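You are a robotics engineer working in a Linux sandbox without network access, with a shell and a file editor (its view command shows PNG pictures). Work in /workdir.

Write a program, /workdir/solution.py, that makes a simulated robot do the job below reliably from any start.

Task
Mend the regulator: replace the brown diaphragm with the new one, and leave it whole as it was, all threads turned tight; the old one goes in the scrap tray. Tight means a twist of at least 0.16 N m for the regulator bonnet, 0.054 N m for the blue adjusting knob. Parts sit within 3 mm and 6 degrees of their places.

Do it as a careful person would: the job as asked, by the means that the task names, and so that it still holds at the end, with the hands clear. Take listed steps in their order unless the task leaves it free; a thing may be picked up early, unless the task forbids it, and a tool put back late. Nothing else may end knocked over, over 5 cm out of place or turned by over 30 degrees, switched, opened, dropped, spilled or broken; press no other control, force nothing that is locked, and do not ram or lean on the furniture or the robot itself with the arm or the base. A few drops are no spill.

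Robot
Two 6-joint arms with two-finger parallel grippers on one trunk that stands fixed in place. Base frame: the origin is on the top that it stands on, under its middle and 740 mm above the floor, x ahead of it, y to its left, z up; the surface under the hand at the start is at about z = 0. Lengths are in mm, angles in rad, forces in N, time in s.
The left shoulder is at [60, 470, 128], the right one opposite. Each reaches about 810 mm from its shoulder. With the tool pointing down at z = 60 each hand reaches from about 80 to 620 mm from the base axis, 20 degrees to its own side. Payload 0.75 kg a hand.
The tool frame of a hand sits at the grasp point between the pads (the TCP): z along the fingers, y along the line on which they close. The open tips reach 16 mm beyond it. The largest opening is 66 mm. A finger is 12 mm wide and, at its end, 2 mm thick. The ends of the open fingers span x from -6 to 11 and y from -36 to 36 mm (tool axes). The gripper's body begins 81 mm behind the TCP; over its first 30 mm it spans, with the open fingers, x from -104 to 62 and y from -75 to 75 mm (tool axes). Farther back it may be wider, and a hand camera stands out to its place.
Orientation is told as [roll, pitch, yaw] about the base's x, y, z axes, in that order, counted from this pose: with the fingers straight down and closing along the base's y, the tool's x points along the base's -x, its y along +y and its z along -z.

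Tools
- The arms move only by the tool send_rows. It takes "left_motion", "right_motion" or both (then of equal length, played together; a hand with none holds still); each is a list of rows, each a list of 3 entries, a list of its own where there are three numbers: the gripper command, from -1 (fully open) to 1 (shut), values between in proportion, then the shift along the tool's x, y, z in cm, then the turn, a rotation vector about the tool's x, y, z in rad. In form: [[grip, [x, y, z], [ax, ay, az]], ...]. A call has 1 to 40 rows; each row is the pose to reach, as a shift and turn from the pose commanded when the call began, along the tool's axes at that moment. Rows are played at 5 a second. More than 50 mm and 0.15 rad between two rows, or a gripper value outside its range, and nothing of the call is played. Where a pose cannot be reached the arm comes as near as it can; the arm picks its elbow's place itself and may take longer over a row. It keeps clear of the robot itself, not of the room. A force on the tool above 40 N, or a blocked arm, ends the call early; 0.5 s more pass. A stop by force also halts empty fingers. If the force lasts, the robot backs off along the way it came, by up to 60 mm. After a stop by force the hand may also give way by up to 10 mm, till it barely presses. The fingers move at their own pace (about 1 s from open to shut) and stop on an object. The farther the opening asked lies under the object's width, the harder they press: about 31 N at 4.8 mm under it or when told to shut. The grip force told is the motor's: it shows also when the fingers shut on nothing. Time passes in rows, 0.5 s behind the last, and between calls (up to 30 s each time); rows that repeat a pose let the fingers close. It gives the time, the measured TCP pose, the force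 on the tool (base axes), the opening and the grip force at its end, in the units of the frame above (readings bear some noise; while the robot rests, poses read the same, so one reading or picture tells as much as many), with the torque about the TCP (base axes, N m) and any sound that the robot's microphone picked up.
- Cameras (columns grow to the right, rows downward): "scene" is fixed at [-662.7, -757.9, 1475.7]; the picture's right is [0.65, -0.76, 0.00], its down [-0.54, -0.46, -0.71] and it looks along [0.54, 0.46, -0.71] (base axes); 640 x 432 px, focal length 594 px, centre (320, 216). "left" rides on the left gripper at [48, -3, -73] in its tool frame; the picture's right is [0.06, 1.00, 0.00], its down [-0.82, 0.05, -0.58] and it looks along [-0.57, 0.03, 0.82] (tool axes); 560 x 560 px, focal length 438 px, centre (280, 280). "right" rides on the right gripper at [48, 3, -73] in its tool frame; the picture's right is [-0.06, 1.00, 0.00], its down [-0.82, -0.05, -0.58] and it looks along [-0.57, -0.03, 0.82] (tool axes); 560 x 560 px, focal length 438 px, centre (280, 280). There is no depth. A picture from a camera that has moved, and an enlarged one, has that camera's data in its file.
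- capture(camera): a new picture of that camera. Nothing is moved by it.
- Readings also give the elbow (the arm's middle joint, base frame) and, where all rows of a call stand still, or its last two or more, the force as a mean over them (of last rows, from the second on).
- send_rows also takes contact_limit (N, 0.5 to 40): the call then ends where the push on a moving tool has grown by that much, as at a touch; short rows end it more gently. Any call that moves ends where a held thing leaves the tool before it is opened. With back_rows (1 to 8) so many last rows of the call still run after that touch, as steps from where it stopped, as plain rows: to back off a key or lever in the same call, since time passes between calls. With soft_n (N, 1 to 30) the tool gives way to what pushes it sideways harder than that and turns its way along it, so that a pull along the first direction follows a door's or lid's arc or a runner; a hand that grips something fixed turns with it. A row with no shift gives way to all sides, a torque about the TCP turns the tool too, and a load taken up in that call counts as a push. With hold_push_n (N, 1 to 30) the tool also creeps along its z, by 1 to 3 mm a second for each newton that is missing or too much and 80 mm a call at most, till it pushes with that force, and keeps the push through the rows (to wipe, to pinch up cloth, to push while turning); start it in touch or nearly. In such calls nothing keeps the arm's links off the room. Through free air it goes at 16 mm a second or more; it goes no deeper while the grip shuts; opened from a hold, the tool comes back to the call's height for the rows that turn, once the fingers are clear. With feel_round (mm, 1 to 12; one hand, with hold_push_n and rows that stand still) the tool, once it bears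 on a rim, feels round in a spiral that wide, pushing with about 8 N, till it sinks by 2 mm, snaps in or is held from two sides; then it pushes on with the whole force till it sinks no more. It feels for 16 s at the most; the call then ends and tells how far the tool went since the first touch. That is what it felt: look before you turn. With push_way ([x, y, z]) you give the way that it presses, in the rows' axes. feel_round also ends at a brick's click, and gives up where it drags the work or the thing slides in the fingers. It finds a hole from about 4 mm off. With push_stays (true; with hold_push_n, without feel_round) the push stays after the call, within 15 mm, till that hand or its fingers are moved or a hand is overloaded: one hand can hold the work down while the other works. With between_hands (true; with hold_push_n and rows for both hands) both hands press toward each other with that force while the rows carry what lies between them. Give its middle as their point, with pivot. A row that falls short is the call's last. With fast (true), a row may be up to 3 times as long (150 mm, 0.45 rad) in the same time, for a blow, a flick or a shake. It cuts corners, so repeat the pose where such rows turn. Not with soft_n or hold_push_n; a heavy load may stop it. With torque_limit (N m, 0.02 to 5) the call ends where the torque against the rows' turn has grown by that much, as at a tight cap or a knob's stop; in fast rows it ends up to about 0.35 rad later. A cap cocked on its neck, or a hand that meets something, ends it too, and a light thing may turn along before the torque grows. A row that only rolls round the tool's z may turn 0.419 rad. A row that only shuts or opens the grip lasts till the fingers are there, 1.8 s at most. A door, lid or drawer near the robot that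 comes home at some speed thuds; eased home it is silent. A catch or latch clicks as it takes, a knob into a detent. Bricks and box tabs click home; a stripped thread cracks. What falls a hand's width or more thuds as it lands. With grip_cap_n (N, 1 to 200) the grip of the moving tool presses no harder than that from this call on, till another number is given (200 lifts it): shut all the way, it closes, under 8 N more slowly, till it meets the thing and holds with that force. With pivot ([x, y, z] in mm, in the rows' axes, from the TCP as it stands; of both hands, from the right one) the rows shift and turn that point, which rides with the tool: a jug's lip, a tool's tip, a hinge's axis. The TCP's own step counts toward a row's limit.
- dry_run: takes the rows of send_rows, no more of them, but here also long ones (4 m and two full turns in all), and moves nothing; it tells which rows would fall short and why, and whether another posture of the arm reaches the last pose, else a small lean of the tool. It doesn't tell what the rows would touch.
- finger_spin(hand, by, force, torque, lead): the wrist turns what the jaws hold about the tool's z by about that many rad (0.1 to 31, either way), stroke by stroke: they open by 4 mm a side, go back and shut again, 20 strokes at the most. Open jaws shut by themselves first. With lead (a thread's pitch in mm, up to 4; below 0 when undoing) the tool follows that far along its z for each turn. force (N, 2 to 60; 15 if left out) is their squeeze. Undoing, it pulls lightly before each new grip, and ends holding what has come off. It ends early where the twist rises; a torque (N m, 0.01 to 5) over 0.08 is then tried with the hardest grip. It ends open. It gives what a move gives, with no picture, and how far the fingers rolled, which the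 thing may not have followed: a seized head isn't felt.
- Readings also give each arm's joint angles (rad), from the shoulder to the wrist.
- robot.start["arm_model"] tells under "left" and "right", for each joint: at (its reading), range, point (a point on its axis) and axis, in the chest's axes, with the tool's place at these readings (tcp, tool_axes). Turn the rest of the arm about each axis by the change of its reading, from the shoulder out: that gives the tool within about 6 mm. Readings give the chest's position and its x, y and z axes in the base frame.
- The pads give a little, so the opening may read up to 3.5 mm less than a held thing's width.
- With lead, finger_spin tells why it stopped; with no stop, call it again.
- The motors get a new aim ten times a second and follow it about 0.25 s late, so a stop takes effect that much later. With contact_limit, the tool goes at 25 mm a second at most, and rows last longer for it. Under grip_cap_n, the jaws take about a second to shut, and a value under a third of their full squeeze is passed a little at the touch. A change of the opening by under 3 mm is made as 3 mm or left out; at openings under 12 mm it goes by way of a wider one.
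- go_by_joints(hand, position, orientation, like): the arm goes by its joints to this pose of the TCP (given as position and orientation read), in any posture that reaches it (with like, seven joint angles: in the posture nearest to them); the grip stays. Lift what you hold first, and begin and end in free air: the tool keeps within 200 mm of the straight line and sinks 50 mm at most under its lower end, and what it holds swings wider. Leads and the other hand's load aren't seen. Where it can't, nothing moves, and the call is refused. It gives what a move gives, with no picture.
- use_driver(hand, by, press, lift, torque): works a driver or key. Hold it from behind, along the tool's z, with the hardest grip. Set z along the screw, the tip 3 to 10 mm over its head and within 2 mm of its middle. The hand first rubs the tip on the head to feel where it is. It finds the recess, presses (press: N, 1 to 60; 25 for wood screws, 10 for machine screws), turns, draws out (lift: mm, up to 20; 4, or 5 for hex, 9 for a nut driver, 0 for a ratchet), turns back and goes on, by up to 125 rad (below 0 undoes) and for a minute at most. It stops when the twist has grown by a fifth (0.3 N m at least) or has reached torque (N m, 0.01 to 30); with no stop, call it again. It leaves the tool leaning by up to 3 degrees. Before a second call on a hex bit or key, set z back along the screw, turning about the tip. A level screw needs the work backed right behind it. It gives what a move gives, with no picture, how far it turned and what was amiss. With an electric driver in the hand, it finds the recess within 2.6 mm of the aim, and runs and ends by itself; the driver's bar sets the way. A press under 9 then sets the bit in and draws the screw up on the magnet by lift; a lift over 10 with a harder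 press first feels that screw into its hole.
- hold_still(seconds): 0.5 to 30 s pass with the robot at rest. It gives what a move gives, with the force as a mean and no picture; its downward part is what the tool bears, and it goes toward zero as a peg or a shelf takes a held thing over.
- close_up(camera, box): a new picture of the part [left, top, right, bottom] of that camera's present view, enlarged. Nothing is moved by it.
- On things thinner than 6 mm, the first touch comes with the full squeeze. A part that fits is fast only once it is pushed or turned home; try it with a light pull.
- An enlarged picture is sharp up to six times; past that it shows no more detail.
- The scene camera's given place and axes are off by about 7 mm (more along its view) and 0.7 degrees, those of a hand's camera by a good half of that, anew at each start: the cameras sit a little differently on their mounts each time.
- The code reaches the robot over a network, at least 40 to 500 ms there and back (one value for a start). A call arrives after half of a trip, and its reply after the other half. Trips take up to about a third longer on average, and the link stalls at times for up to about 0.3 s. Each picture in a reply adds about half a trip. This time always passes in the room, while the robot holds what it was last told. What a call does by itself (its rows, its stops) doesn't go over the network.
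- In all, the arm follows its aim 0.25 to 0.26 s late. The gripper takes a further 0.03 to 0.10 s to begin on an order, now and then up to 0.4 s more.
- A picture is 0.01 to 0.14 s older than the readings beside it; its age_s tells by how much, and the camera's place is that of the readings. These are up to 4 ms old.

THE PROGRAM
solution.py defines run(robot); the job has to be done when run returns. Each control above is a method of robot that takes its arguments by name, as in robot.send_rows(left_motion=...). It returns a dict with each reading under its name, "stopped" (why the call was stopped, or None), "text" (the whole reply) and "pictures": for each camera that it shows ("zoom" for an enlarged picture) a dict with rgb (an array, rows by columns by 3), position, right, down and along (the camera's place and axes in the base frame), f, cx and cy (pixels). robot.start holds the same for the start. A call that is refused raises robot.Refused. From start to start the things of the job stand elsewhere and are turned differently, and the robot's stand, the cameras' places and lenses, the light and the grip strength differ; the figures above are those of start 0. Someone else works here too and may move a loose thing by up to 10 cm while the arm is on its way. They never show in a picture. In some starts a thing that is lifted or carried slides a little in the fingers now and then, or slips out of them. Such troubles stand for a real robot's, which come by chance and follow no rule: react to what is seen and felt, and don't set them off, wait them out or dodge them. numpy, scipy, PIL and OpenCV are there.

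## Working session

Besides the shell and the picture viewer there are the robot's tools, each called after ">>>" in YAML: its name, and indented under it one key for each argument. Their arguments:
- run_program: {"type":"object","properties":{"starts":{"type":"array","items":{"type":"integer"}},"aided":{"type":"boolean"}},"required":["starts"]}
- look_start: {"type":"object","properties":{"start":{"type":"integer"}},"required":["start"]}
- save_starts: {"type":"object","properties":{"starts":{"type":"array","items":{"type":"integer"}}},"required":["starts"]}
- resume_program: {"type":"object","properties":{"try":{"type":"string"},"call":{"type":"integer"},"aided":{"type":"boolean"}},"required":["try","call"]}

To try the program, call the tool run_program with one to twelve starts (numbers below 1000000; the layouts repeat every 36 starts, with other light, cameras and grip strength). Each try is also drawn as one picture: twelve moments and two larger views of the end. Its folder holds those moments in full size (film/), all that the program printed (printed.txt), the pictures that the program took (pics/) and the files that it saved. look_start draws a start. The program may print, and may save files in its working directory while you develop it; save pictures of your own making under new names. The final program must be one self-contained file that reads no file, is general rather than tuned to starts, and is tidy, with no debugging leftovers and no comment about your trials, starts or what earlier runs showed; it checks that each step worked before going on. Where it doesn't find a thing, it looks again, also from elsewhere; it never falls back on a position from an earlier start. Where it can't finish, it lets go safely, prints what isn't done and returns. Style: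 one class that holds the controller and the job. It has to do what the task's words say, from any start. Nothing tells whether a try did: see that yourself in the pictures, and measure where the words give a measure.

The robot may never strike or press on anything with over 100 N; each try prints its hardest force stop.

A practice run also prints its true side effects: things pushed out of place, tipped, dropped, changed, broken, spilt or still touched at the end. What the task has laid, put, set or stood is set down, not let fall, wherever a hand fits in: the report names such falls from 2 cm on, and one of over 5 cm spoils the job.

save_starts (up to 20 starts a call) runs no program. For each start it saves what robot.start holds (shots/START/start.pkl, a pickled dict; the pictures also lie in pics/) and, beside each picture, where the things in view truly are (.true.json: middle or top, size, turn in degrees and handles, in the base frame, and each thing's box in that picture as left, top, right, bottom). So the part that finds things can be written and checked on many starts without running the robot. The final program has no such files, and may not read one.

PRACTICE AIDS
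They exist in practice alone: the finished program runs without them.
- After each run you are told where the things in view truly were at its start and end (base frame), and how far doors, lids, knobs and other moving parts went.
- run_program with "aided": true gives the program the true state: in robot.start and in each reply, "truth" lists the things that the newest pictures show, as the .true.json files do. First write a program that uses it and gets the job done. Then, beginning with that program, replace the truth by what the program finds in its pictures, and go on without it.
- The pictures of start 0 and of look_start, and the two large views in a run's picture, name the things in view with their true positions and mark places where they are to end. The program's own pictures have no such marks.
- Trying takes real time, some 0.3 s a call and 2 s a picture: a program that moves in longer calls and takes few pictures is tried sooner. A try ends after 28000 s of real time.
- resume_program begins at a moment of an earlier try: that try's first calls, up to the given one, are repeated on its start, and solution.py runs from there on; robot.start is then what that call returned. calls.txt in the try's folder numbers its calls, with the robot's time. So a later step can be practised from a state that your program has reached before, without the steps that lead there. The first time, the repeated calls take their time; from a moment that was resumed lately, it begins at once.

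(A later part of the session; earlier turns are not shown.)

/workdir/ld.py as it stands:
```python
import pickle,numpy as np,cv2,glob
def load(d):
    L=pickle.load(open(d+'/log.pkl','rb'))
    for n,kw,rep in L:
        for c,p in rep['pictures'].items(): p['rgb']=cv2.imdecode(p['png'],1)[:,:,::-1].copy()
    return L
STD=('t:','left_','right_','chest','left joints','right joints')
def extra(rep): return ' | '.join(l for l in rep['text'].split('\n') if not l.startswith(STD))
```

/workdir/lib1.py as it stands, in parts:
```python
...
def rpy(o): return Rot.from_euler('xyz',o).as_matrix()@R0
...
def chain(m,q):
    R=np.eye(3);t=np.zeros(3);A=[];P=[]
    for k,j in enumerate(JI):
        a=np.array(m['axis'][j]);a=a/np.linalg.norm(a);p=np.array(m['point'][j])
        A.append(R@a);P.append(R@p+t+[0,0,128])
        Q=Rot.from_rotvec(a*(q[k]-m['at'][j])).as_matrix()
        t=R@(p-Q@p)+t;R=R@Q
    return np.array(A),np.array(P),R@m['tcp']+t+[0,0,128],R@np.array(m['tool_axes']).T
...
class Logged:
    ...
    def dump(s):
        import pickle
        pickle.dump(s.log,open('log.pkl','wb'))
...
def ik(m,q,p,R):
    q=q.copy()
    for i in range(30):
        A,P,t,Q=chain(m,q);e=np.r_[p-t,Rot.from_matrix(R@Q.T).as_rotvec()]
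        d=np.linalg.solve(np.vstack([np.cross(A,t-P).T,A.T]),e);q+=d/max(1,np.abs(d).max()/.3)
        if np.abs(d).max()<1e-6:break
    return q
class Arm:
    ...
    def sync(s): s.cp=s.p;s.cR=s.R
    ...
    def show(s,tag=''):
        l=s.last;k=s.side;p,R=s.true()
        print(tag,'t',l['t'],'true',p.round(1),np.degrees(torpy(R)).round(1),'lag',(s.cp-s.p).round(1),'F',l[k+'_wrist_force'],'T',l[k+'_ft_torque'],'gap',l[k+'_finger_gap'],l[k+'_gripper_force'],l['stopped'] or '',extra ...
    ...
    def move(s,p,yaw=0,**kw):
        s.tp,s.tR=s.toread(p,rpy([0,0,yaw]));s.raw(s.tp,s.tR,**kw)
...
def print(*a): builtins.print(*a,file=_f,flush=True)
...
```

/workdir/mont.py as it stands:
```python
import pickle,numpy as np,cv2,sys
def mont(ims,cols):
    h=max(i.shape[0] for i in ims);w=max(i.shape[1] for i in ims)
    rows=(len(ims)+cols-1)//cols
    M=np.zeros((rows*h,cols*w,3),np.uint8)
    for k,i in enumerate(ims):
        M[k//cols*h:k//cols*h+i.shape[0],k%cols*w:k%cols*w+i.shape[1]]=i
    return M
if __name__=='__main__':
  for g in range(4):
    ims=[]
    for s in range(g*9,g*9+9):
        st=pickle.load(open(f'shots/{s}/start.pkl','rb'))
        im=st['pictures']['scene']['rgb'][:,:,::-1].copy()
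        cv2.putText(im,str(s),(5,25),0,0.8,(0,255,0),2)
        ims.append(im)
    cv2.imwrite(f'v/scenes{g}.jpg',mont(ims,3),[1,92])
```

```bash
cd /workdir; python3 - <<'E'
import pickle,glob,numpy as np
np.set_printoptions(suppress=True,precision=1,linewidth=200,floatmode='fixed')
D=pickle.load(open(sorted(glob.glob('runs/*'))[-1]+'/D.pkl','rb'))
c0=D[0][2]
f=lambda v:' '.join('%6.1f'%x for x in v)
for tag,t,c,q,qr,F,T in D: print('%5s %6.1f c %5.0f | q'%(tag,t,(c-c0)[0]*1e3),f((q-c0)*1e3),'| lag',f((c-q)*1e3))
E
```

```text
    0  281.8 c     0 | q   -1.5   11.7   24.1   -0.3   -6.0   -0.1 | lag    1.5  -11.7  -24.1    0.3    6.0    0.1
 tri2  282.8 c     0 | q   -1.5   11.3   23.5   -0.3   -4.9   -0.1 | lag    1.5  -11.3  -23.5    0.3    4.9    0.1
 tri2  283.7 c     2 | q   -0.6   10.4   23.3   -1.6   -5.5    1.3 | lag    2.6   -8.4  -25.3    3.6    7.5    0.7
 tri2  284.7 c     4 | q   -0.8   10.7   22.2   -1.5   -4.9    5.0 | lag    4.8   -6.7  -26.2    5.5    8.9   -1.0
 tri2  285.7 c     6 | q   -0.1   12.0   18.8    4.0   -4.5    6.0 | lag    6.1   -6.0  -24.8    2.0   10.5   -0.0
 tri2  286.7 c     8 | q    0.5   10.0   15.1    3.8   -5.2    4.9 | lag    7.5   -2.0  -23.1    4.2   13.2    3.1
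 tri2  287.6 c    10 | q    4.4    9.9   14.2    3.9   -4.3    8.8 | lag    5.6    0.1  -24.2    6.1   14.3    1.2
 tri2  288.6 c    12 | q    4.6   14.8    2.6    9.2    8.4    9.7 | lag    7.4   -2.8  -14.6    2.8    3.6    2.3
 tri2  289.6 c    14 | q    4.8   14.0    3.1   10.1    6.7    7.7 | lag    9.2   -0.0  -17.1    3.9    7.3    6.3
 tri2  290.6 c    16 | q   10.3   17.5   -0.1    9.3    8.2   13.4 | lag    5.7   -1.5  -15.9    6.7    7.8    2.6
 tri2  291.6 c    18 | q    8.5   20.2   -2.4   16.6   12.3   16.5 | lag    9.5   -2.2  -15.6    1.4    5.7    1.5
 tri2  292.6 c    20 | q   12.3   22.6   -4.7   17.4   12.7   20.0 | lag    7.7   -2.6  -15.3    2.6    7.3   -0.0
 tri2  293.6 c    22 | q   16.6   23.0   -6.2   16.0   14.9   24.8 | lag    5.4   -1.0  -15.8    6.0    7.1   -2.8
 tri2  294.7 c    24 | q   17.9   25.5  -10.7   18.1   18.9   27.7 | lag    6.1   -1.5  -13.3    5.9    5.1   -3.7
 tri2  295.7 c    24 | q   17.3   29.3  -15.4   23.0   23.7   25.7 | lag    6.7   -5.3   -8.6    1.0    0.3   -1.7
 tri2  296.7 c    22 | q   17.4   29.6  -16.1   23.0   24.1   25.8 | lag    4.6   -7.6   -5.9   -1.0   -2.1   -3.8
 tri2  297.7 c    20 | q   17.2   29.9  -16.4   23.0   24.2   25.6 | lag    2.8   -9.9   -3.6   -3.0   -4.2   -5.6
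 tri2  298.7 c    18 | q   16.4   29.4  -16.4   22.7   18.3   24.9 | lag    1.6  -11.4   -1.6   -4.7   -0.3   -6.9
 tri2  299.6 c    16 | q   13.6   29.4  -16.4   22.6   18.5   22.0 | lag    2.4  -13.4    0.4   -6.6   -2.5   -6.0
 tri2  300.6 c    14 | q   13.6   29.1  -15.8   12.6   18.5   19.0 | lag    0.4  -15.1    1.8    1.4   -4.5   -5.0
 tri2  301.6 c    12 | q   10.5   28.0   -9.9   12.9   11.1   17.5 | lag    1.5  -16.0   -2.1   -0.9    0.9   -5.5
 tri2  302.6 c    10 | q    7.8   28.0   -9.6   12.8   11.0   12.9 | lag    2.2  -18.0   -0.4   -2.8   -1.0   -2.9
 tri2  303.5 c     8 | q    4.5   27.2   -6.6   12.8    8.8   11.5 | lag    3.5  -19.2   -1.4   -4.8   -0.8   -3.5
 tri2  304.5 c     6 | q    5.8   26.3   -7.4    2.3    9.7   14.1 | lag    0.2  -20.3    1.4    3.7   -3.7   -8.1
 tri2  305.4 c     4 | q    5.5   25.8   -6.4    2.3    9.3   13.8 | lag   -1.5  -21.8    2.4    1.7   -5.3   -9.8
 tri2  306.4 c     2 | q    2.6   22.2   -0.8    1.6   -1.3   11.9 | lag   -0.6  -20.2   -1.2    0.4    3.3   -9.9
 tri2  307.4 c     0 | q   -0.4   21.1    0.9    2.4   -3.7    8.5 | lag    0.4  -21.1   -0.9   -2.4    3.7   -8.5
 tri2  308.4 c    -2 | q   -3.5   19.8    2.2    2.4   -3.7    5.5 | lag    1.5  -21.8   -0.2   -4.4    1.7   -7.5
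 tri2  309.3 c    -4 | q   -7.8   18.0    2.2   -4.5   -4.1   -4.6 | lag    3.8  -22.0    1.8    0.5    0.1    0.6
 tri2  310.3 c    -6 | q   -7.4   17.6    2.7   -6.8   -3.6   -3.4 | lag    1.4  -23.6    3.3    0.8   -2.4   -2.6
 tri2  311.3 c    -8 | q   -8.3   17.1    2.8   -6.8   -3.2   -5.3 | lag    0.3  -25.1    5.2   -1.2   -4.8   -2.7
 tri2  312.2 c   -10 | q  -11.4   10.7    9.2   -7.4  -11.7   -6.4 | lag    1.4  -20.7    0.8   -2.6    1.7   -3.6
 tri2  313.2 c   -12 | q  -14.3   10.0   10.8   -6.6  -13.0  -10.5 | lag    2.3  -22.0    1.2   -5.4    1.0   -1.5
 tri2  314.2 c   -14 | q  -14.4    9.5   13.2  -14.9  -15.1  -11.0 | lag    0.4  -23.5    0.8    0.9    1.1   -3.0
 tri2  315.2 c   -16 | q  -17.1    8.4   14.8  -16.3  -17.1  -10.2 | lag    1.1  -24.4    1.2    0.3    1.1   -5.8
 tri2  316.2 c   -18 | q  -19.8    7.0   16.0  -16.3  -16.8  -12.9 | lag    1.8  -25.0    2.0   -1.7   -1.2   -5.1
 tri2  317.2 c   -20 | q  -23.4    7.2   16.2  -16.3  -17.0  -16.5 | lag    3.4  -27.2    3.8   -3.7   -3.0   -3.5
 tri2  318.1 c   -22 | q  -24.7   -1.3   20.8  -24.3  -22.5  -16.1 | lag    2.7  -20.7    1.2    2.3    0.5   -5.9
 tri2  319.1 c   -24 | q  -25.2   -1.7   21.2  -24.3  -22.5  -16.6 | lag    1.2  -22.3    2.8    0.3   -1.5   -7.4
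 tri2  320.1 c   -24 | q  -25.3   -2.1   21.7  -24.3  -22.6  -16.7 | lag    1.3  -21.9    2.3    0.3   -1.4   -7.3
 tri2  321.1 c   -22 | q  -25.3   -2.6   22.2  -24.3  -22.6  -16.7 | lag    3.3  -19.4   -0.2    2.3    0.6   -5.3
 tri2  322.0 c   -20 | q  -25.1   -2.8   22.4  -24.3  -22.6  -16.5 | lag    5.1  -17.2   -2.4    4.3    2.6   -3.5
 tri2  323.0 c   -18 | q  -21.5   -3.5   22.8  -24.3  -22.4  -12.9 | lag    3.5  -14.5   -4.8    6.3    4.4   -5.1
 tri2  324.0 c   -16 | q  -20.3   -2.8   22.8  -18.5  -21.2  -13.7 | lag    4.3  -13.2   -6.8    2.5    5.2   -2.3
 tri2  324.9 c   -14 | q  -19.4   -3.0   22.7  -18.5  -20.9  -12.8 | lag    5.4  -11.0   -8.7    4.5    6.9   -1.2
 tri2  325.9 c   -12 | q  -18.8   -3.3   23.1  -18.5  -20.9  -12.1 | lag    6.8   -8.7  -11.1    6.5    8.9    0.1
 tri2  326.9 c   -10 | q  -18.3   -4.4   23.7  -12.5  -13.5  -12.6 | lag    8.3   -5.6  -13.7    2.5    3.5    2.6
 tri2  327.8 c    -8 | q  -17.1   -4.0   22.9  -11.9  -12.3  -13.5 | lag    9.1   -4.0  -14.9    3.9    4.3    5.5
 tri2  328.8 c    -6 | q  -10.5   -3.7   21.6  -12.5  -12.1   -7.8 | lag    4.5   -2.3  -15.6    6.5    6.1    1.8
 tri2  329.8 c    -4 | q   -9.3   -3.4   20.8  -12.4  -11.9   -4.6 | lag    5.3   -0.6  -16.8    8.4    7.9    0.6
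 tri2  330.8 c    -2 | q   -8.4   -0.1   19.1   -5.4   -8.6   -4.9 | lag    6.4   -1.9  -17.1    3.4    6.6    2.9
 tri2  331.8 c     0 | q   -8.3    0.1   18.2   -5.4   -7.9   -4.8 | lag    8.3   -0.1  -18.2    5.4    7.9    4.8
 tri2  332.7 c     2 | q   -4.5    3.7   14.6   -4.7   -7.2   -4.2 | lag    6.5   -1.7  -16.6    6.7    9.2    6.2
 tri2  333.7 c     4 | q   -3.4    6.8   12.2    2.4   -3.1   -0.3 | lag    7.4   -2.8  -16.2    1.6    7.1    4.3
 tri2  334.7 c     6 | q   -2.2    9.9    9.5    2.3   -0.9    4.9 | lag    8.2   -3.9  -15.5    3.7    6.9    1.1
 tri2  335.7 c     8 | q    2.1    9.7    8.6    2.4   -0.1    9.3 | lag    5.9   -1.7  -16.6    5.6    8.1   -1.3
 tri2  336.7 c    10 | q    5.9   10.8    4.0    5.8    7.0   13.2 | lag    4.1   -0.8  -14.0    4.2    3.0   -3.2
 tri2  337.6 c    12 | q    6.0   11.9    2.2    7.2    9.3   12.9 | lag    6.0    0.1  -14.2    4.8    2.7   -0.9
 tri2  338.6 c    14 | q   10.1   12.3    2.8    7.3    8.1   15.0 | lag    3.9    1.7  -16.8    6.7    5.9   -1.0
 tri2  339.6 c    16 | q   10.1   12.6    2.0    7.3    8.5   15.0 | lag    5.9    3.4  -18.0    8.7    7.5    1.0
 tri2  340.6 c    18 | q    9.4   15.7    0.4   14.4   11.8   15.1 | lag    8.6    2.3  -18.4    3.6    6.2    2.9
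 tri2  341.6 c    20 | q   14.9   20.7   -1.6   12.8   12.8   18.9 | lag    5.1   -0.7  -18.4    7.2    7.2    1.1
 tri2  342.5 c    22 | q   17.8   20.7   -1.6   12.9   12.6   21.8 | lag    4.2    1.3  -20.4    9.1    9.4    0.2
 tri2  343.5 c    24 | q   16.2   24.1   -4.2   20.9   17.0   24.9 | lag    7.8   -0.1  -19.8    3.1    7.0   -0.9
 tri6  344.5 c     0 | q   -3.9   15.9    4.9    0.6   -0.9    1.8 | lag    3.9  -15.9   -4.9   -0.6    0.9   -1.8
 tri6  345.5 c     6 | q   -0.5   16.1    4.6    0.7   -1.1    6.1 | lag    6.5  -10.1  -10.6    5.3    7.1   -0.1
 tri6  346.4 c    12 | q    5.8   16.3    3.6    5.6    4.8   11.9 | lag    6.2   -4.3  -15.6    6.4    7.2    0.1
 tri6  347.4 c    18 | q   13.1   22.8   -3.1   10.7    9.9   17.7 | lag    4.9   -4.8  -14.9    7.3    8.1    0.3
 tri6  348.4 c    24 | q   17.5   26.3   -5.6   19.0   13.6   28.6 | lag    6.5   -2.3  -18.4    5.0   10.4   -4.6
 tri6  349.4 c    24 | q   17.8   26.9   -6.5   19.0   14.0   28.9 | lag    6.2   -2.9  -17.5    5.0   10.0   -4.9
 tri6  350.3 c    18 | q   17.7   27.4   -7.5   19.0   14.4   28.8 | lag    0.3   -9.4  -10.5   -1.0    3.6  -10.8
 tri6  351.3 c    12 | q    9.4   27.3   -7.5   10.7    7.4   12.0 | lag    2.6  -15.3   -4.5    1.3    4.6    0.0
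 tri6  352.3 c     6 | q    1.5   26.2   -6.4    7.1    4.0    5.2 | lag    4.5  -20.2    0.4   -1.1    2.0    0.8
 tri6  353.3 c     0 | q   -0.3   25.6   -6.1   -1.2    3.0    3.0 | lag    0.3  -25.6    6.1    1.2   -3.0   -3.0
 tri6  354.2 c    -6 | q   -8.6   15.7    7.0   -2.6   -9.2   -6.1 | lag    2.6  -21.7   -1.0   -3.4    3.2    0.1
 tri6  355.2 c   -12 | q  -12.8   15.0    9.0  -10.2  -11.0   -8.9 | lag    0.8  -27.0    3.0   -1.8   -1.0   -3.1
 tri6  356.2 c   -18 | q  -18.0    4.8   19.5  -20.0  -19.1  -13.0 | lag    0.0  -22.8   -1.5    2.0    1.1   -5.0
 tri6  357.1 c   -24 | q  -27.8   -5.2   27.9  -20.1  -28.8  -20.8 | lag    3.8  -18.8   -3.9   -3.9    4.8   -3.2
 tri6  358.1 c   -24 | q  -28.4   -6.0   28.8  -20.1  -28.9  -21.4 | lag    4.4  -18.0   -4.8   -3.9    4.9   -2.6
 tri6  359.1 c   -18 | q  -23.9   -6.7   29.3  -20.5  -25.9  -16.7 | lag    5.9  -11.3  -11.3    2.5    7.9   -1.3
 tri6  360.2 c   -12 | q  -21.1   -6.9   30.0  -14.2  -15.9  -15.0 | lag    9.1   -5.1  -18.0    2.2    3.9    3.0
 tri6  361.1 c    -6 | q  -14.4   -6.5   26.9   -7.1  -14.8  -10.5 | lag    8.4    0.5  -20.9    1.1    8.8    4.5
 tri6  362.1 c     0 | q   -5.6    1.1   20.1   -0.9   -9.1   -1.7 | lag    5.6   -1.1  -20.1    0.9    9.1    1.7
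 tri6  363.1 c     6 | q   -1.8    7.9   13.2    4.7   -4.5    2.5 | lag    7.8   -1.9  -19.2    1.3   10.5    3.5
 tri6  364.0 c    12 | q   11.7   11.5    9.5    4.7   -0.9   16.0 | lag    0.3    0.5  -21.5    7.3   12.9   -4.0
 tri6  365.0 c    18 | q   14.9   15.8    6.1    9.6    3.4   17.7 | lag    3.1    2.2  -24.1    8.4   14.6    0.3
 tri6  366.0 c    24 | q   19.9   22.3   -0.6   20.0   10.6   28.6 | lag    4.1    1.7  -23.4    4.0   13.4   -4.6
 step  367.0 c   -30 | q  -40.0  -11.9   25.9  -26.4  -19.1  -30.6 | lag   10.0  -18.1    4.1   -3.6  -10.9    0.6
 hold  367.9 c   -30 | q  -41.7  -12.3   26.4  -26.4  -19.1  -34.3 | lag   11.7  -17.7    3.6   -3.6  -10.9    4.3
 hold  368.9 c   -30 | q  -41.8  -12.7   26.9  -26.4  -19.1  -34.4 | lag   11.8  -17.3    3.1   -3.6  -10.9    4.4
 hold  369.9 c   -30 | q  -41.8  -13.1   27.6  -26.4  -19.5  -34.5 | lag   11.8  -16.9    2.4   -3.6  -10.5    4.5
 hold  371.9 c   -30 | q  -41.2  -12.9   27.4  -28.1  -18.3  -33.2 | lag   11.2  -17.1    2.6   -1.9  -11.7    3.2
 hold  374.9 c   -30 | q  -42.1  -15.0   29.3  -26.4  -19.3  -34.8 | lag   12.1  -15.0    0.7   -3.6  -10.7    4.8
 hold  379.8 c   -30 | q  -41.9  -16.8   31.3  -27.7  -21.1  -34.1 | lag   11.9  -13.2   -1.3   -2.3   -8.9    4.1
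 step  380.8 c     0 | q  -11.2   -2.8   17.2   -4.5   -5.9   -6.9 | lag   11.2    2.8  -17.2    4.5    5.9    6.9
 hold  381.8 c     0 | q   -9.5   -1.6   15.1   -6.1   -3.8   -5.5 | lag    9.5    1.6  -15.1    6.1    3.8    5.5
 hold  382.8 c     0 | q  -10.2   -1.9   15.1   -4.5   -4.7   -6.8 | lag   10.2    1.9  -15.1    4.5    4.7    6.8
 hold  383.8 c     0 | q   -9.8   -2.3   15.6   -4.5   -4.8   -7.3 | lag    9.8    2.3  -15.6    4.5    4.8    7.3
 hold  385.7 c     0 | q   -9.6   -1.7   14.2   -4.5   -4.0   -7.2 | lag    9.6    1.7  -14.2    4.5    4.0    7.2
 hold  388.7 c     0 | q   -8.2   -1.3   12.6   -6.7   -3.8   -5.0 | lag    8.2    1.3  -12.6    6.7    3.8    5.0
 hold  393.7 c     0 | q   -8.2   -0.4   11.0   -5.0   -4.3   -5.6 | lag    8.2    0.4  -11.0    5.0    4.3    5.6
 step  394.7 c    30 | q   19.4   32.1  -19.2   24.2   27.6   25.5 | lag   10.6   -2.1  -10.8    5.8    2.4    4.5
 hold  395.6 c    30 | q   19.6   32.4  -20.2   25.9   26.9   27.3 | lag   10.4   -2.4   -9.8    4.1    3.1    2.7
 hold  396.6 c    30 | q   19.7   32.7  -20.9   25.9   27.3   27.4 | lag   10.3   -2.7   -9.1    4.1    2.7    2.6
 hold  397.6 c    30 | q   20.0   33.3  -21.9   25.9   27.7   27.7 | lag   10.0   -3.3   -8.1    4.1    2.3    2.3
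 hold  399.6 c    30 | q   20.0   33.8  -23.5   25.9   28.8   27.9 | lag   10.0   -3.8   -6.5    4.1    1.2    2.1
 hold  402.5 c    30 | q   19.4   33.9  -24.0   27.4   27.9   26.8 | lag   10.6   -3.9   -6.0    2.6    2.1    3.2
 hold  407.5 c    30 | q   20.5   35.4  -26.8   26.6   29.9   26.3 | lag    9.5   -5.4   -3.2    3.4    0.1    3.7
 step  408.5 c     0 | q   -4.2   22.0   -7.4   -3.6    8.4    5.1 | lag    4.2  -22.0    7.4    3.6   -8.4   -5.1
 hold  409.5 c     0 | q   -4.7   21.4   -6.0   -3.6    7.7    2.6 | lag    4.7  -21.4    6.0    3.6   -7.7   -2.6
 hold  410.5 c     0 | q   -4.7   21.0   -5.5   -3.6    7.6    2.5 | lag    4.7  -21.0    5.5    3.6   -7.6   -2.5
 hold  411.4 c     0 | q   -4.8   20.5   -5.0   -3.6    7.6    2.4 | lag    4.8  -20.5    5.0    3.6   -7.6   -2.4
 hold  413.4 c     0 | q   -5.1   20.0   -4.1   -3.6    7.2    2.1 | lag    5.1  -20.0    4.1    3.6   -7.2   -2.1
 hold  416.4 c     0 | q   -4.6   18.4   -2.3   -5.0    5.5    3.0 | lag    4.6  -18.4    2.3    5.0   -5.5   -3.0
 hold  421.4 c     0 | q   -5.0   17.1   -1.3   -4.9    5.6    4.6 | lag    5.0  -17.1    1.3    4.9   -5.6   -4.6
```

```bash
cd /workdir; python3 - <<'E'
from ld import *
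from mont import mont
L=load('runs/013_start8');M=load('runs/014_start8')
g=lambda L,i:list(L[i][2]['pictures'].values())[0]
p=g(L,43);print({k:v for k,v in p.items() if k not in('rgb','png')},p['rgb'].shape)
ims=[g(L,43),g(L,62),g(L,82),g(M,-1)]
cv2.imwrite('v/a.jpg',mont([cv2.resize(p['rgb'][:,:,::-1],(760,760),interpolation=cv2.INTER_CUBIC) for p in ims],2),[1,92])
E
cat ba4.py
```

```text
{'position': array([254. , 265.9, 187. ]), 'right': array([-0.0921,  0.9953, -0.0295]), 'down': array([0.8301, 0.0931, 0.5498]), 'along': array([ 0.55  ,  0.0261, -0.8348]), 'f': 1021.5, 'cx': 280.0, 'cy': 560.0, 'age_s': 0.075} (560, 560, 3)
from trk import *
import pickle,sys
np.set_printoptions(suppress=True,precision=2,linewidth=200)
D=pickle.load(open('ba3.pkl','rb'))
def chain(m,q):
    R=np.eye(3);t=np.zeros(3);A=[];P=[]
    for j in (0,1,3,4,5,6):
        a=np.array(m['axis'][j]);a=a/np.linalg.norm(a);p=np.array(m['point'][j])
        A.append(R@a);P.append(R@p+t+[0,0,128])
        Q=Rot.from_rotvec(a*(q[j]-m['at'][j])).as_matrix()
        t=R@(p-Q@p)+t;R=R@Q
    return np.array(A),np.array(P),R@m['tcp']+t+[0,0,128],R@np.array(m['tool_axes']).T
for run,reg in(('005_start8',[300,270,0]),('005_start1',[250,70,0]),('005_start4',[300,120,0])):
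    V=[v for v in D[run] if v['nf']>20];m=D[run+'_model']['left']
    JJ=[];Y=[]
    for v in V:
        A,P,tcp,Rt=chain(m,v['rep']['left_joint angles'])
        Rt=rpy(v['rep']['left_orientation'])
        J=np.zeros((6,13))
        J[:3,:6]=np.cross(A,v['cn']-P).T*np.pi/180;J[3:,:6]=A.T
        J[:3,6:9]=Rt;J[3:,9:12]=Rt;J[:3,12]=(v['cn']-reg)/100
        JJ.append(J);Y.append(np.r_[v['c']-v['cn'],np.degrees(Rot.from_matrix(v['R']@v['Rn'].T).as_rotvec())])
    JJ=np.array(JJ);Y=np.array(Y);W=np.array([1,1,1,4,4,4])*2
    pr=np.diag(1/np.array([2,2,2,3,3,3,3,3,3,.4,.4,.4,2]))
    x=np.linalg.lstsq(np.vstack([(JJ*W[:,None]).reshape(-1,13),pr]),np.r_[(Y*W).ravel(),np.zeros(13)],rcond=None)[0]
    print(run,'joints',x[:6],'mount',x[6:9],x[9:12],'scale',x[12])
    E=Y-JJ@x
    print(E.std(0))
    for k,(v,e,J) in enumerate(zip(V,E,JJ)):
        dq=np.linalg.lstsq(np.vstack([J[:,:6]*W[:,None],np.eye(6)*2]),np.r_[e*W,np.zeros(6)],rcond=None)[0]
        if run=='005_start4':print(v['i'],e,'  dq',dq,np.array(v['rep']['left_joint angles'])[[0,1,3,4,5,6]])
```

View /workdir/v/a.jpg

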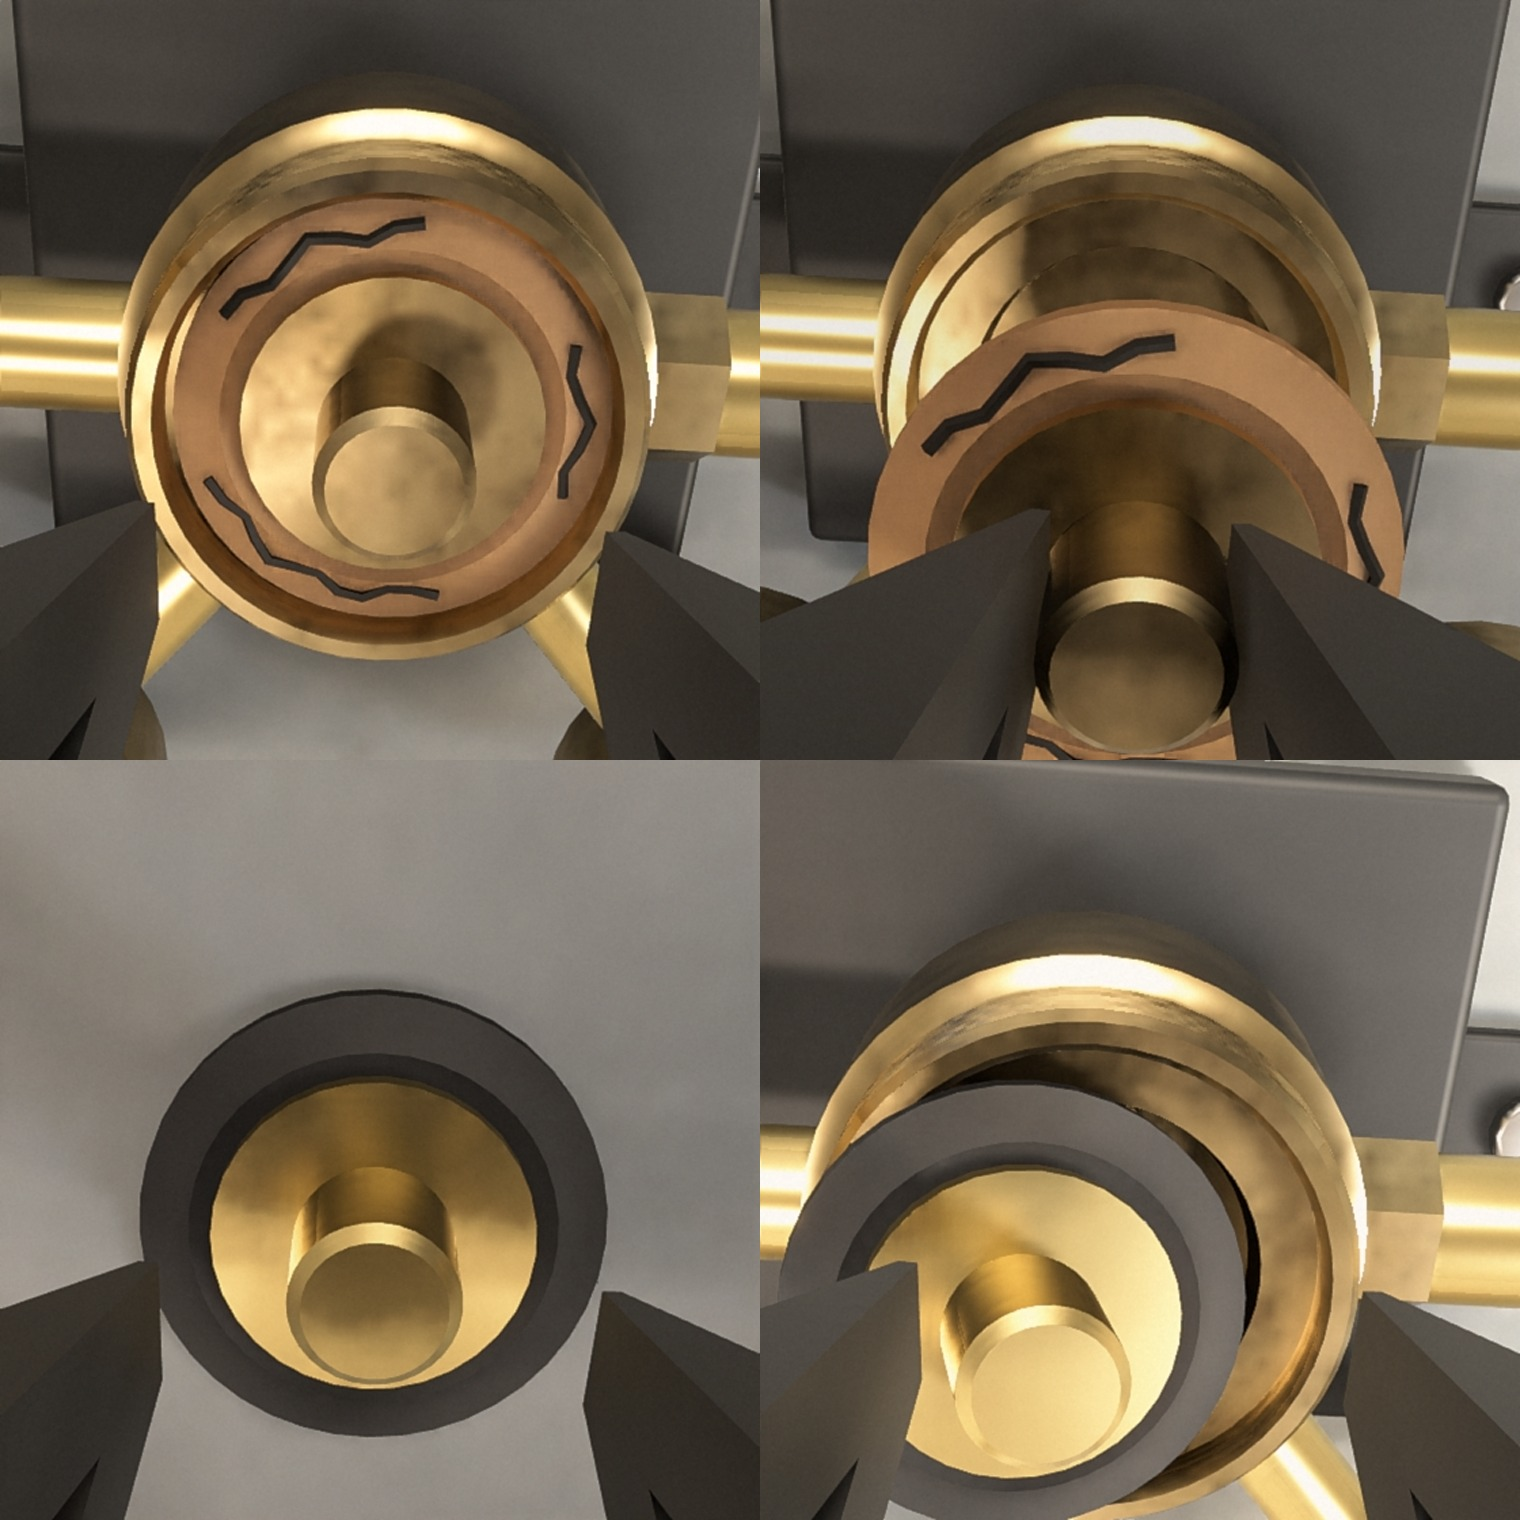

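```bash
cd /workdir; cat lib1.py > solution.py; cat >> solution.py <<'E'
def run(robot):
    import pickle
    a=Arm(robot,[0]*6)
    D=[]
    def cq(): return ik(a.m,a.q,a.cp,a.cR)
    def qq(): return ik(a.m,a.q,a.p,a.R)
    def play(cs,tag):
        q0=qq();rows=[]
        for c in cs:
            p,R=chain(a.m,c)[2:]
            rows.append([-1,list(map(float,a.cR.T@(p-a.cp)/10)),list(map(float,Rot.from_matrix(a.cR.T@R).as_rotvec()))])
        a.last=robot.send_rows(left_motion=rows);a.cp,a.cR=p,R
        D.append((tag,a.last['t'],q0,np.array(cs),qq(),a.q))
    a.move([300,270,230],hold=2)
    c0=cq()
    for s in(1,-1,1,-1):
        play([c0+s*np.array([1,1,-1,1,1,1])*.006*k for k in range(1,8)],'ramp')
    hi=D[-2][3][-1]-D[-2][4];lo=D[-1][3][-1]-D[-1][4];mid=(hi+lo)/2;half=np.abs(hi-lo)/2
    print(mid*1e3,half*1e3)
    for rep in range(2):
      for A in(2,4,6,8,10,13,16,20):
        for s in(1,1,-1,-1):
            q=qq();play([q+mid+s*(np.array([3,10,9,3,4,3])+A)/1000,q+mid+s*.0*A/1000],'p%d'%(A*s))
    pickle.dump(D,open('D.pkl','wb'))
E
```

```text
(no output)
```

>>> run_program:
  starts: [8]
  aided: true

```text
start 8: the program ran to its end; ended at 86 s after 69 calls; force stops 0; side effects: none; picture: runs/016_start8/film.png
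truly, at the start (base frame, mm): new diaphragm middle [332.0, 93.0, 9.0], turned -124.0 degrees; regulator bonnet middle [300.0, 270.0, 84.0], turned -90.0 degrees; blue adjusting knob middle [300.0, 270.0, 129.0], turned -90.0 degrees; scrap tray top [214.0, 51.0, 4.0], turned -91.0 degrees; leaflet middle [545.0, 211.0, 133.0], turned -101.0 degrees; red hose plug middle [418.0, -410.0, 9.0], turned -90.0 degrees; red hose middle [325.0, -337.0, 5.0]; red hose plug middle [418.0, -265.0, 9.0], turned -90.0 degrees; scrap tray middle [214.0, 51.0, 15.0], turned -91.0 degrees; blue hose plug middle [418.0, -205.0, 9.0], turned -90.0 degrees; hose chart middle [680.0, -500.0, 148.0], turned -90.0 degrees
truly, at the end (base frame, mm): new diaphragm middle [332.0, 93.0, 9.0], turned -124.0 degrees; regulator bonnet middle [300.0, 270.0, 84.0], turned -90.0 degrees; blue adjusting knob middle [300.0, 270.0, 129.0], turned -90.0 degrees; scrap tray top [214.0, 51.0, 4.0], turned -91.0 degrees; leaflet middle [545.0, 211.0, 133.0], turned -101.0 degrees; red hose plug middle [418.0, -410.0, 9.0], turned -90.0 degrees; red hose middle [325.0, -337.0, 5.0]; scrap tray middle [214.0, 51.0, 15.0], turned -91.0 degrees; red hose plug middle [418.0, -265.0, 9.0], turned -90.0 degrees; blue hose plug middle [418.0, -205.0, 9.0], turned -90.0 degrees; hose chart middle [680.0, -500.0, 148.0], turned -90.0 degrees
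```

```bash
cd /workdir; cat $(ls -d runs/* | tail -1)/dbg.txt; python3 - <<'E'
import pickle,glob,numpy as np
D=pickle.load(open(sorted(glob.glob('runs/*'))[-1]+'/D.pkl','rb'))
f=lambda v:' '.join('%5.1f'%x for x in v)
for tag,t,q0,cs,q,qr in D: print('%5s'%tag,f((q-q0)*1e3),'|',f((cs[-1]-q)*1e3) if tag=='ramp' else f((qr-q)*1e3))
E
```

```text
[-0.31 -5.05  0.03  1.52  0.05  1.98] [ 1.78  9.03 12.08  5.21  6.41  1.53]
 ramp  49.1  46.7 -37.4  34.3  39.0  49.1 |  -0.9   3.1  -6.4   8.5   2.7  -2.9
 ramp -85.0 -67.6  68.3 -71.9 -75.6 -88.5 |   0.1 -13.3   9.3  -3.5  -5.7   1.6
 ramp  82.6  66.8 -62.6  73.7  71.8  82.1 |   1.5   4.0 -12.1   6.7   6.5   3.5
 ramp -80.4 -65.9  59.8 -73.6 -71.2 -80.9 |  -2.1 -14.1  12.1  -3.7  -6.4   0.5
   p2   1.1  -0.8   2.1   0.2   2.4   1.1 |   0.1   0.8  -0.8  -0.4  -0.2   0.6
   p2   0.4  -0.5   1.1  -1.0   1.4   1.5 |  -0.3   1.3   0.0   0.7   0.4  -0.9
  p-2  -0.3  -0.2  -0.1   0.0   0.3  -0.3 |  -2.0   1.5  -1.8   0.7   2.1  -0.6
  p-2  -1.6   0.4  -0.0  -0.2  -4.1  -2.6 |  -0.4   1.1   0.2   0.8   1.2  -0.1
   p4   3.9  -0.6   5.5  -0.3   1.7   4.0 |  -2.3  -0.3  -0.4   1.1   0.5  -1.1
   p4   2.5   0.8   5.7   0.2   2.2   3.6 |  -0.8  -1.1   0.9   0.8   0.3  -0.7
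  p-4  -1.5  -4.6  -0.5  -4.5  -4.1  -0.3 |   0.7  -1.5   1.4  -0.6  -0.6  -0.4
  p-4  -3.3  -1.7  -0.6  -0.9   4.2  -3.4 |   0.0   0.2  -0.0   0.2  -1.8  -1.0
   p6   3.3  -0.4   3.3   0.4   4.4   3.2 |   0.7   0.6  -1.3  -0.2   0.8  -0.2
   p6   4.6   2.4   0.9  -1.0   4.0   6.6 |  -0.8   0.2   0.8   0.8  -1.2  -1.8
  p-6  -3.7  -1.3  -5.8  -3.9  -1.4  -3.6 |  -0.1  -0.4  -0.4  -0.3   0.1  -0.2
  p-6  -3.4  -0.6  -4.8  -7.4   2.1  -3.2 |  -2.7   0.1  -0.6   2.1   0.0  -2.0
   p8  -1.9   2.0   4.2   0.8   4.5  -1.9 |  -0.9   0.2   0.2  -0.7   0.5  -0.2
   p8   0.1   0.6   1.9   5.1   7.6   1.6 |   1.1  -0.4   0.3  -1.8  -0.1   0.2
  p-8  -3.0  -8.2  -0.4  -1.3   1.8  -3.1 |  -1.0   0.8   0.7   0.4   0.1  -0.7
  p-8  -2.3  -4.7  -4.2  -1.7  -0.0  -2.4 |  -0.7  -0.6  -0.1   1.1   0.1   0.8
  p10   2.2   5.9  -0.4   2.5   7.9   5.0 |  -0.9  -0.5   0.3  -0.4  -0.8  -1.2
  p10   5.0   3.8   1.3  -2.2   7.0   4.9 |  -0.8   0.7   0.0   1.8   1.2  -1.1
 p-10   3.0  -4.3  -5.5  -4.2  -1.8   5.1 |   0.1   1.0  -0.4   1.0   1.0  -2.2
 p-10   2.4  -4.0  -4.8  -4.3  -3.0   2.4 |   0.7   0.0   0.3   0.3  -0.1   0.4
  p13  13.1   6.8   7.8  -1.1   2.3  11.4 |  -0.3   2.2  -2.5   1.4   1.7  -0.0
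  p13  11.0   6.4   2.1  -1.5   9.1  10.8 |  -2.3  -1.2   0.4   1.0  -0.4  -0.8
 p-13  -3.5 -14.4  -6.0  -2.4   0.1  -1.9 |  -0.8   1.1   0.4   0.4   1.5  -1.0
 p-13  -7.4 -10.9  -7.2  -5.5   1.7  -3.8 |  -1.4   0.1  -1.4  -0.1   0.8  -2.1
  p16   4.7   5.2  -3.2  -0.4  17.1   9.1 |  -1.1  -0.2   1.8   0.2  -0.3  -0.3
  p16  -0.4   4.7   3.2  -1.8  11.6  -1.8 |  -0.7  -0.9   0.6   1.0  -2.0   1.5
 p-16  -3.5 -13.8  -7.8  -2.5   1.2  -3.1 |  -1.2  -0.2  -0.6  -0.5   0.8  -2.4
 p-16  -0.6  -6.2  -4.7  -5.1  -2.8   4.2 |  -0.6  -1.0   0.1  -0.4  -0.4   0.4
  p20   5.5  10.2   5.6   1.5   8.2   5.6 |  -0.1  -0.2   0.5   0.1   0.4  -0.1
  p20  -0.5   8.4   1.3  -1.4   7.1  -0.7 |   0.5   0.3   0.2   1.6   0.3   0.5
 p-20  -8.7 -11.4  -5.0  -6.5  -8.9  -6.6 |   0.2   0.8  -1.9   1.0   0.1   0.1
 p-20  -9.7  -7.3 -10.8  -6.0  -2.1  -5.2 |  -1.1  -1.0   1.0   1.0  -0.8   0.4
   p2  -0.9   1.3   1.5   3.1   2.4  -0.9 |  -0.3  -0.3  -0.5  -0.1  -0.1   1.3
   p2   2.4   0.6   0.1  -0.4   3.8   2.3 |  -0.7  -0.9   0.4  -1.6   0.1  -0.0
  p-2  -3.6  -3.8  -0.3  -0.3   0.1  -3.8 |  -0.1  -0.1   0.6  -1.3  -0.0   0.8
  p-2  -4.4  -0.4  -2.0   0.4  -1.1  -6.5 |   0.3   0.3  -0.4  -1.7   1.0   0.3
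   p4   0.7   0.3   4.0  -0.7   2.7  -0.3 |  -0.3  -0.0   0.6  -0.9   0.4   0.5
   p4  -0.6  -0.1   2.0   1.4   4.6  -0.8 |   0.3   0.1   0.6  -2.4  -1.2   1.3
  p-4  -2.6  -5.1   0.3  -1.4  -2.2  -3.7 |  -0.2   1.1  -1.7  -0.9   0.9  -0.1
  p-4  -0.1  -0.7  -2.4  -3.4   2.0  -0.4 |  -0.0  -1.2   0.7  -0.5  -1.1   0.3
   p6   1.5   0.9   2.2   3.9   6.6   0.3 |  -0.5   0.9   0.5  -1.4  -0.7   0.0
   p6   2.4   0.5   2.2   0.0   3.9   2.3 |  -1.0  -1.6   0.3  -1.4  -0.6  -1.3
  p-6  -2.7  -9.3   0.0  -7.2  -3.2  -2.9 |  -0.3   0.7   0.2   0.8   0.6  -1.4
  p-6  -3.9  -3.6   0.4  -3.9  -6.4   1.3 |   0.6   1.3  -0.1  -0.3  -0.0   0.3
   p8   5.9   1.0   9.1  -1.4   3.2   6.2 |  -0.3   0.3   0.8  -0.9  -0.2   1.1
   p8   5.8  -0.4   5.6   3.4   4.5   7.7 |  -1.1  -1.3   0.2  -0.3  -0.8  -0.6
  p-8  -0.3  -7.8  -2.2  -1.6  -3.0  -0.5 |  -0.8  -0.5  -0.6  -0.7   0.2  -0.0
  p-8  -0.4  -6.1  -1.9  -3.9  -3.1  -0.6 |  -0.3   0.6  -0.7   0.2   1.3   0.6
  p10   4.9   5.0   3.0  -1.5   8.0   4.8 |  -1.2  -1.4   0.3  -0.3  -0.7   0.8
  p10   3.8   1.3   3.3   2.6   6.7   3.5 |  -2.0   1.2  -1.9   0.1   0.6  -0.7
 p-10   1.2  -6.0  -6.2  -2.4  -1.3   1.8 |  -1.2   0.3  -0.7   1.5   0.9   0.5
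 p-10   2.1  -5.0  -3.8  -6.0  -4.3   1.9 |   0.7   0.3   0.1   0.5   1.1   0.7
  p13   9.3   6.4   4.3   0.7   8.1   8.3 |  -0.6   0.9  -1.2  -0.2   0.0   1.4
  p13   6.8   6.5   1.5  -2.2   3.8   4.9 |  -0.4  -0.5   1.3   2.0   0.2   1.5
 p-13   3.4  -6.1  -8.1  -7.2  -4.6   1.0 |   0.3   0.6   0.4   0.2  -1.2   0.5
 p-13  -4.7  -4.7  -3.3  -2.8  -3.4  -4.9 |  -0.1  -0.6  -0.3   0.9  -0.8   0.4
  p16   1.4   2.6  14.2   1.0  -0.2   1.3 |  -0.4  -1.2  -0.5  -0.1  -0.6  -0.9
  p16   7.8   4.4  11.1  -1.7   1.4   6.4 |  -1.2  -0.6   0.4  -0.3   0.0   0.6
 p-16  -0.5 -10.9  -5.8  -2.2  -4.2  -1.0 |  -0.7   0.2   0.2   0.9   0.2   0.7
 p-16  -2.9 -10.5  -4.3  -2.4  -2.4  -5.7 |   1.2  -0.3  -1.5  -0.8  -0.4   0.3
  p20  -0.5   1.3  13.5   2.3   3.1   0.1 |  -0.2   0.4  -1.1  -1.0   1.6   0.2
  p20   8.7   7.6   6.6   2.1   8.8   6.7 |   0.1  -2.2   1.3  -1.1  -0.2   0.5
 p-20   4.4 -18.9  -2.9  -6.2  -3.2   1.6 |  -1.3  -0.3  -0.8  -0.9   1.0   0.9
 p-20  -4.8 -15.4  -5.4  -5.8  -0.2  -6.1 |   0.4  -0.9  -1.3  -0.2  -0.9   2.0
```

```bash
cd /workdir; cat > lib2.py <<'E'
import itertools
class Servo(Arm):
    def __init__(s,*a,**k):
        Arm.__init__(s,*a,**k)
        s.mid=np.array([0,-5,0,0,0,0.])/1e3; s.half=np.array([3,10,10,4.5,5.5,2.5])/1e3
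        s.hi=s.mid+s.half;s.lo=s.mid-s.half
    qq=property(lambda s:ik(s.m,s.q,s.p,s.R))
    def step(s,dq,moving,pace=.012,**kw):
        q=s.qq;sg=np.sign(dq)*moving
        lag=np.where(sg>0,s.hi,np.where(sg<0,s.lo,(s.hi+s.lo)/2))
        n=int(np.clip(np.ceil(np.abs(dq).max()/pace),1,30))
        cs=[q+lag+dq*moving*(k+1)/n for k in range(n)];rows=[]
        for c in cs:
            p,R=chain(s.m,c)[2:]
            rows.append([s.grip,list(map(float,s.cR.T@(p-s.cp)/10)),list(map(float,Rot.from_matrix(s.cR.T@R).as_rotvec()))])
        s.last=s.r.send_rows(**{s.side+'_motion':rows},**kw);s.cp,s.cR=p,R
        if s.last['stopped']: s.sync();return
        got=s.qq-q;obs=cs[-1]-s.qq
        up=(sg>0);dn=(sg<0)
        d=np.where(up,obs-s.hi,np.where(dn,obs-s.lo,0))*.7
        s.hi=s.hi+d*np.where(up,1,.4);s.lo=s.lo+d*np.where(dn,1,.4)
        w=np.clip((s.hi-s.lo)/2,.4*s.half,1.8*s.half);m=np.where(up,s.hi-w,s.lo+w)
        s.hi,s.lo=m+w,m-w
        return got
    def err(s,p,R,tip=(0,0,0)):
        A,P,t,Q=chain(s.m,s.qq+s.dq);t=t+Q@tip
        return np.r_[p-t,Rot.from_matrix(R@Q.T).as_rotvec()],np.vstack([np.cross(A,t-P).T,A.T])
    def servo(s,p,yaw=0,tol=.4,ztol=1,atol=.02,n=20,tip=(0,0,0),v=False):
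        R=rpy([0,0,yaw]);W=1/np.array([tol,tol,ztol,atol,atol,.06])
        for i in range(n):
            e,J=s.err(np.array(p,float),R,tip);e=e*W;J=J*W[:,None]
            if v:print('    ',i,(e/W)[:3].round(1),np.degrees((e/W)[3:]).round(1))
            if np.hypot(*e[:2])<1 and abs(e[2])<1 and np.hypot(*e[3:5])<1 and abs(e[5])<1:break
            best=None
            for mv in itertools.product((0,1),repeat=6):
                mv=np.array(mv,bool)
                if not mv.any():continue
                dq=np.zeros(6);dq[mv]=np.linalg.lstsq(J[:,mv],e,rcond=None)[0]
                c=((J@dq-e)**2).sum()+((J[:,mv]**2).sum(0)*(.0013**2+(.05*dq[mv])**2)).sum()
                if best is None or c<best[0]:best=c,dq,mv
            got=s.step(best[1],best[2])
            if v:print('         want',(best[1]*1e3).round(1),'got',(got*1e3).round(1),'hi',(s.hi*1e3).round(0),'lo',(s.lo*1e3).round(0))
        s.show('servo %d'%i);return i
    def sink(s,d,tip=(0,0,0),**kw):
        e,J=s.err(np.zeros(3),np.eye(3),tip);dq=np.zeros(6);dq[1]=-d/J[2,1]
        s.step(dq,dq!=0,pace=.005,**kw);e2=s.err(np.zeros(3),np.eye(3),tip)[0]
        print('  sink',d,'moved',(e-e2)[:3].round(1),'model',(J@dq)[:3].round(1));s.show()
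E
cat lib1.py lib2.py > solution.py; cat >> solution.py <<'E'
def run(robot):
    a=Servo(robot,[0]*6)
    rng=np.random.default_rng(0);N=[]
    for k in range(10):
        p=np.array([[260,330],[150,320],[330,120]][k%3]+[200.])+np.r_[rng.normal(0,5,2),0]
        if k==0:
            a.move([300,400,300])
        a.move(p+[0,0,25])
        a.servo(p+[0,0,8],tol=1.5,ztol=3,v=k<3)
        N.append(a.servo(p,v=k<5))
        a.sink(6)
    print(N)
E
```

```text
(no output)
```

>>> run_program:
  starts: [8]
  aided: true

```text
start 8: the program ran to its end; ended at 108 s after 76 calls; force stops 0; side effects: none; picture: runs/017_start8/film.png
truly, at the start (base frame, mm): new diaphragm middle [332.0, 93.0, 9.0], turned -124.0 degrees; regulator bonnet middle [300.0, 270.0, 84.0], turned -90.0 degrees; blue adjusting knob middle [300.0, 270.0, 129.0], turned -90.0 degrees; scrap tray top [214.0, 51.0, 4.0], turned -91.0 degrees; leaflet middle [545.0, 211.0, 133.0], turned -101.0 degrees; red hose plug middle [418.0, -410.0, 9.0], turned -90.0 degrees; red hose middle [325.0, -337.0, 5.0]; red hose plug middle [418.0, -265.0, 9.0], turned -90.0 degrees; scrap tray middle [214.0, 51.0, 15.0], turned -91.0 degrees; blue hose plug middle [418.0, -205.0, 9.0], turned -90.0 degrees; hose chart middle [680.0, -500.0, 148.0], turned -90.0 degrees
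truly, at the end (base frame, mm): new diaphragm middle [332.0, 93.0, 9.0], turned -124.0 degrees; regulator bonnet middle [300.0, 270.0, 84.0], turned -90.0 degrees; blue adjusting knob middle [300.0, 270.0, 129.0], turned -90.0 degrees; scrap tray top [214.0, 51.0, 4.0], turned -91.0 degrees; leaflet middle [545.0, 211.0, 133.0], turned -101.0 degrees; red hose plug middle [418.0, -410.0, 9.0], turned -90.0 degrees; scrap tray middle [214.0, 51.0, 15.0], turned -91.0 degrees; red hose middle [325.0, -337.0, 5.0]; red hose plug middle [418.0, -265.0, 9.0], turned -90.0 degrees; blue hose plug middle [418.0, -205.0, 9.0], turned -90.0 degrees; hose chart middle [680.0, -500.0, 148.0], turned -90.0 degrees
```

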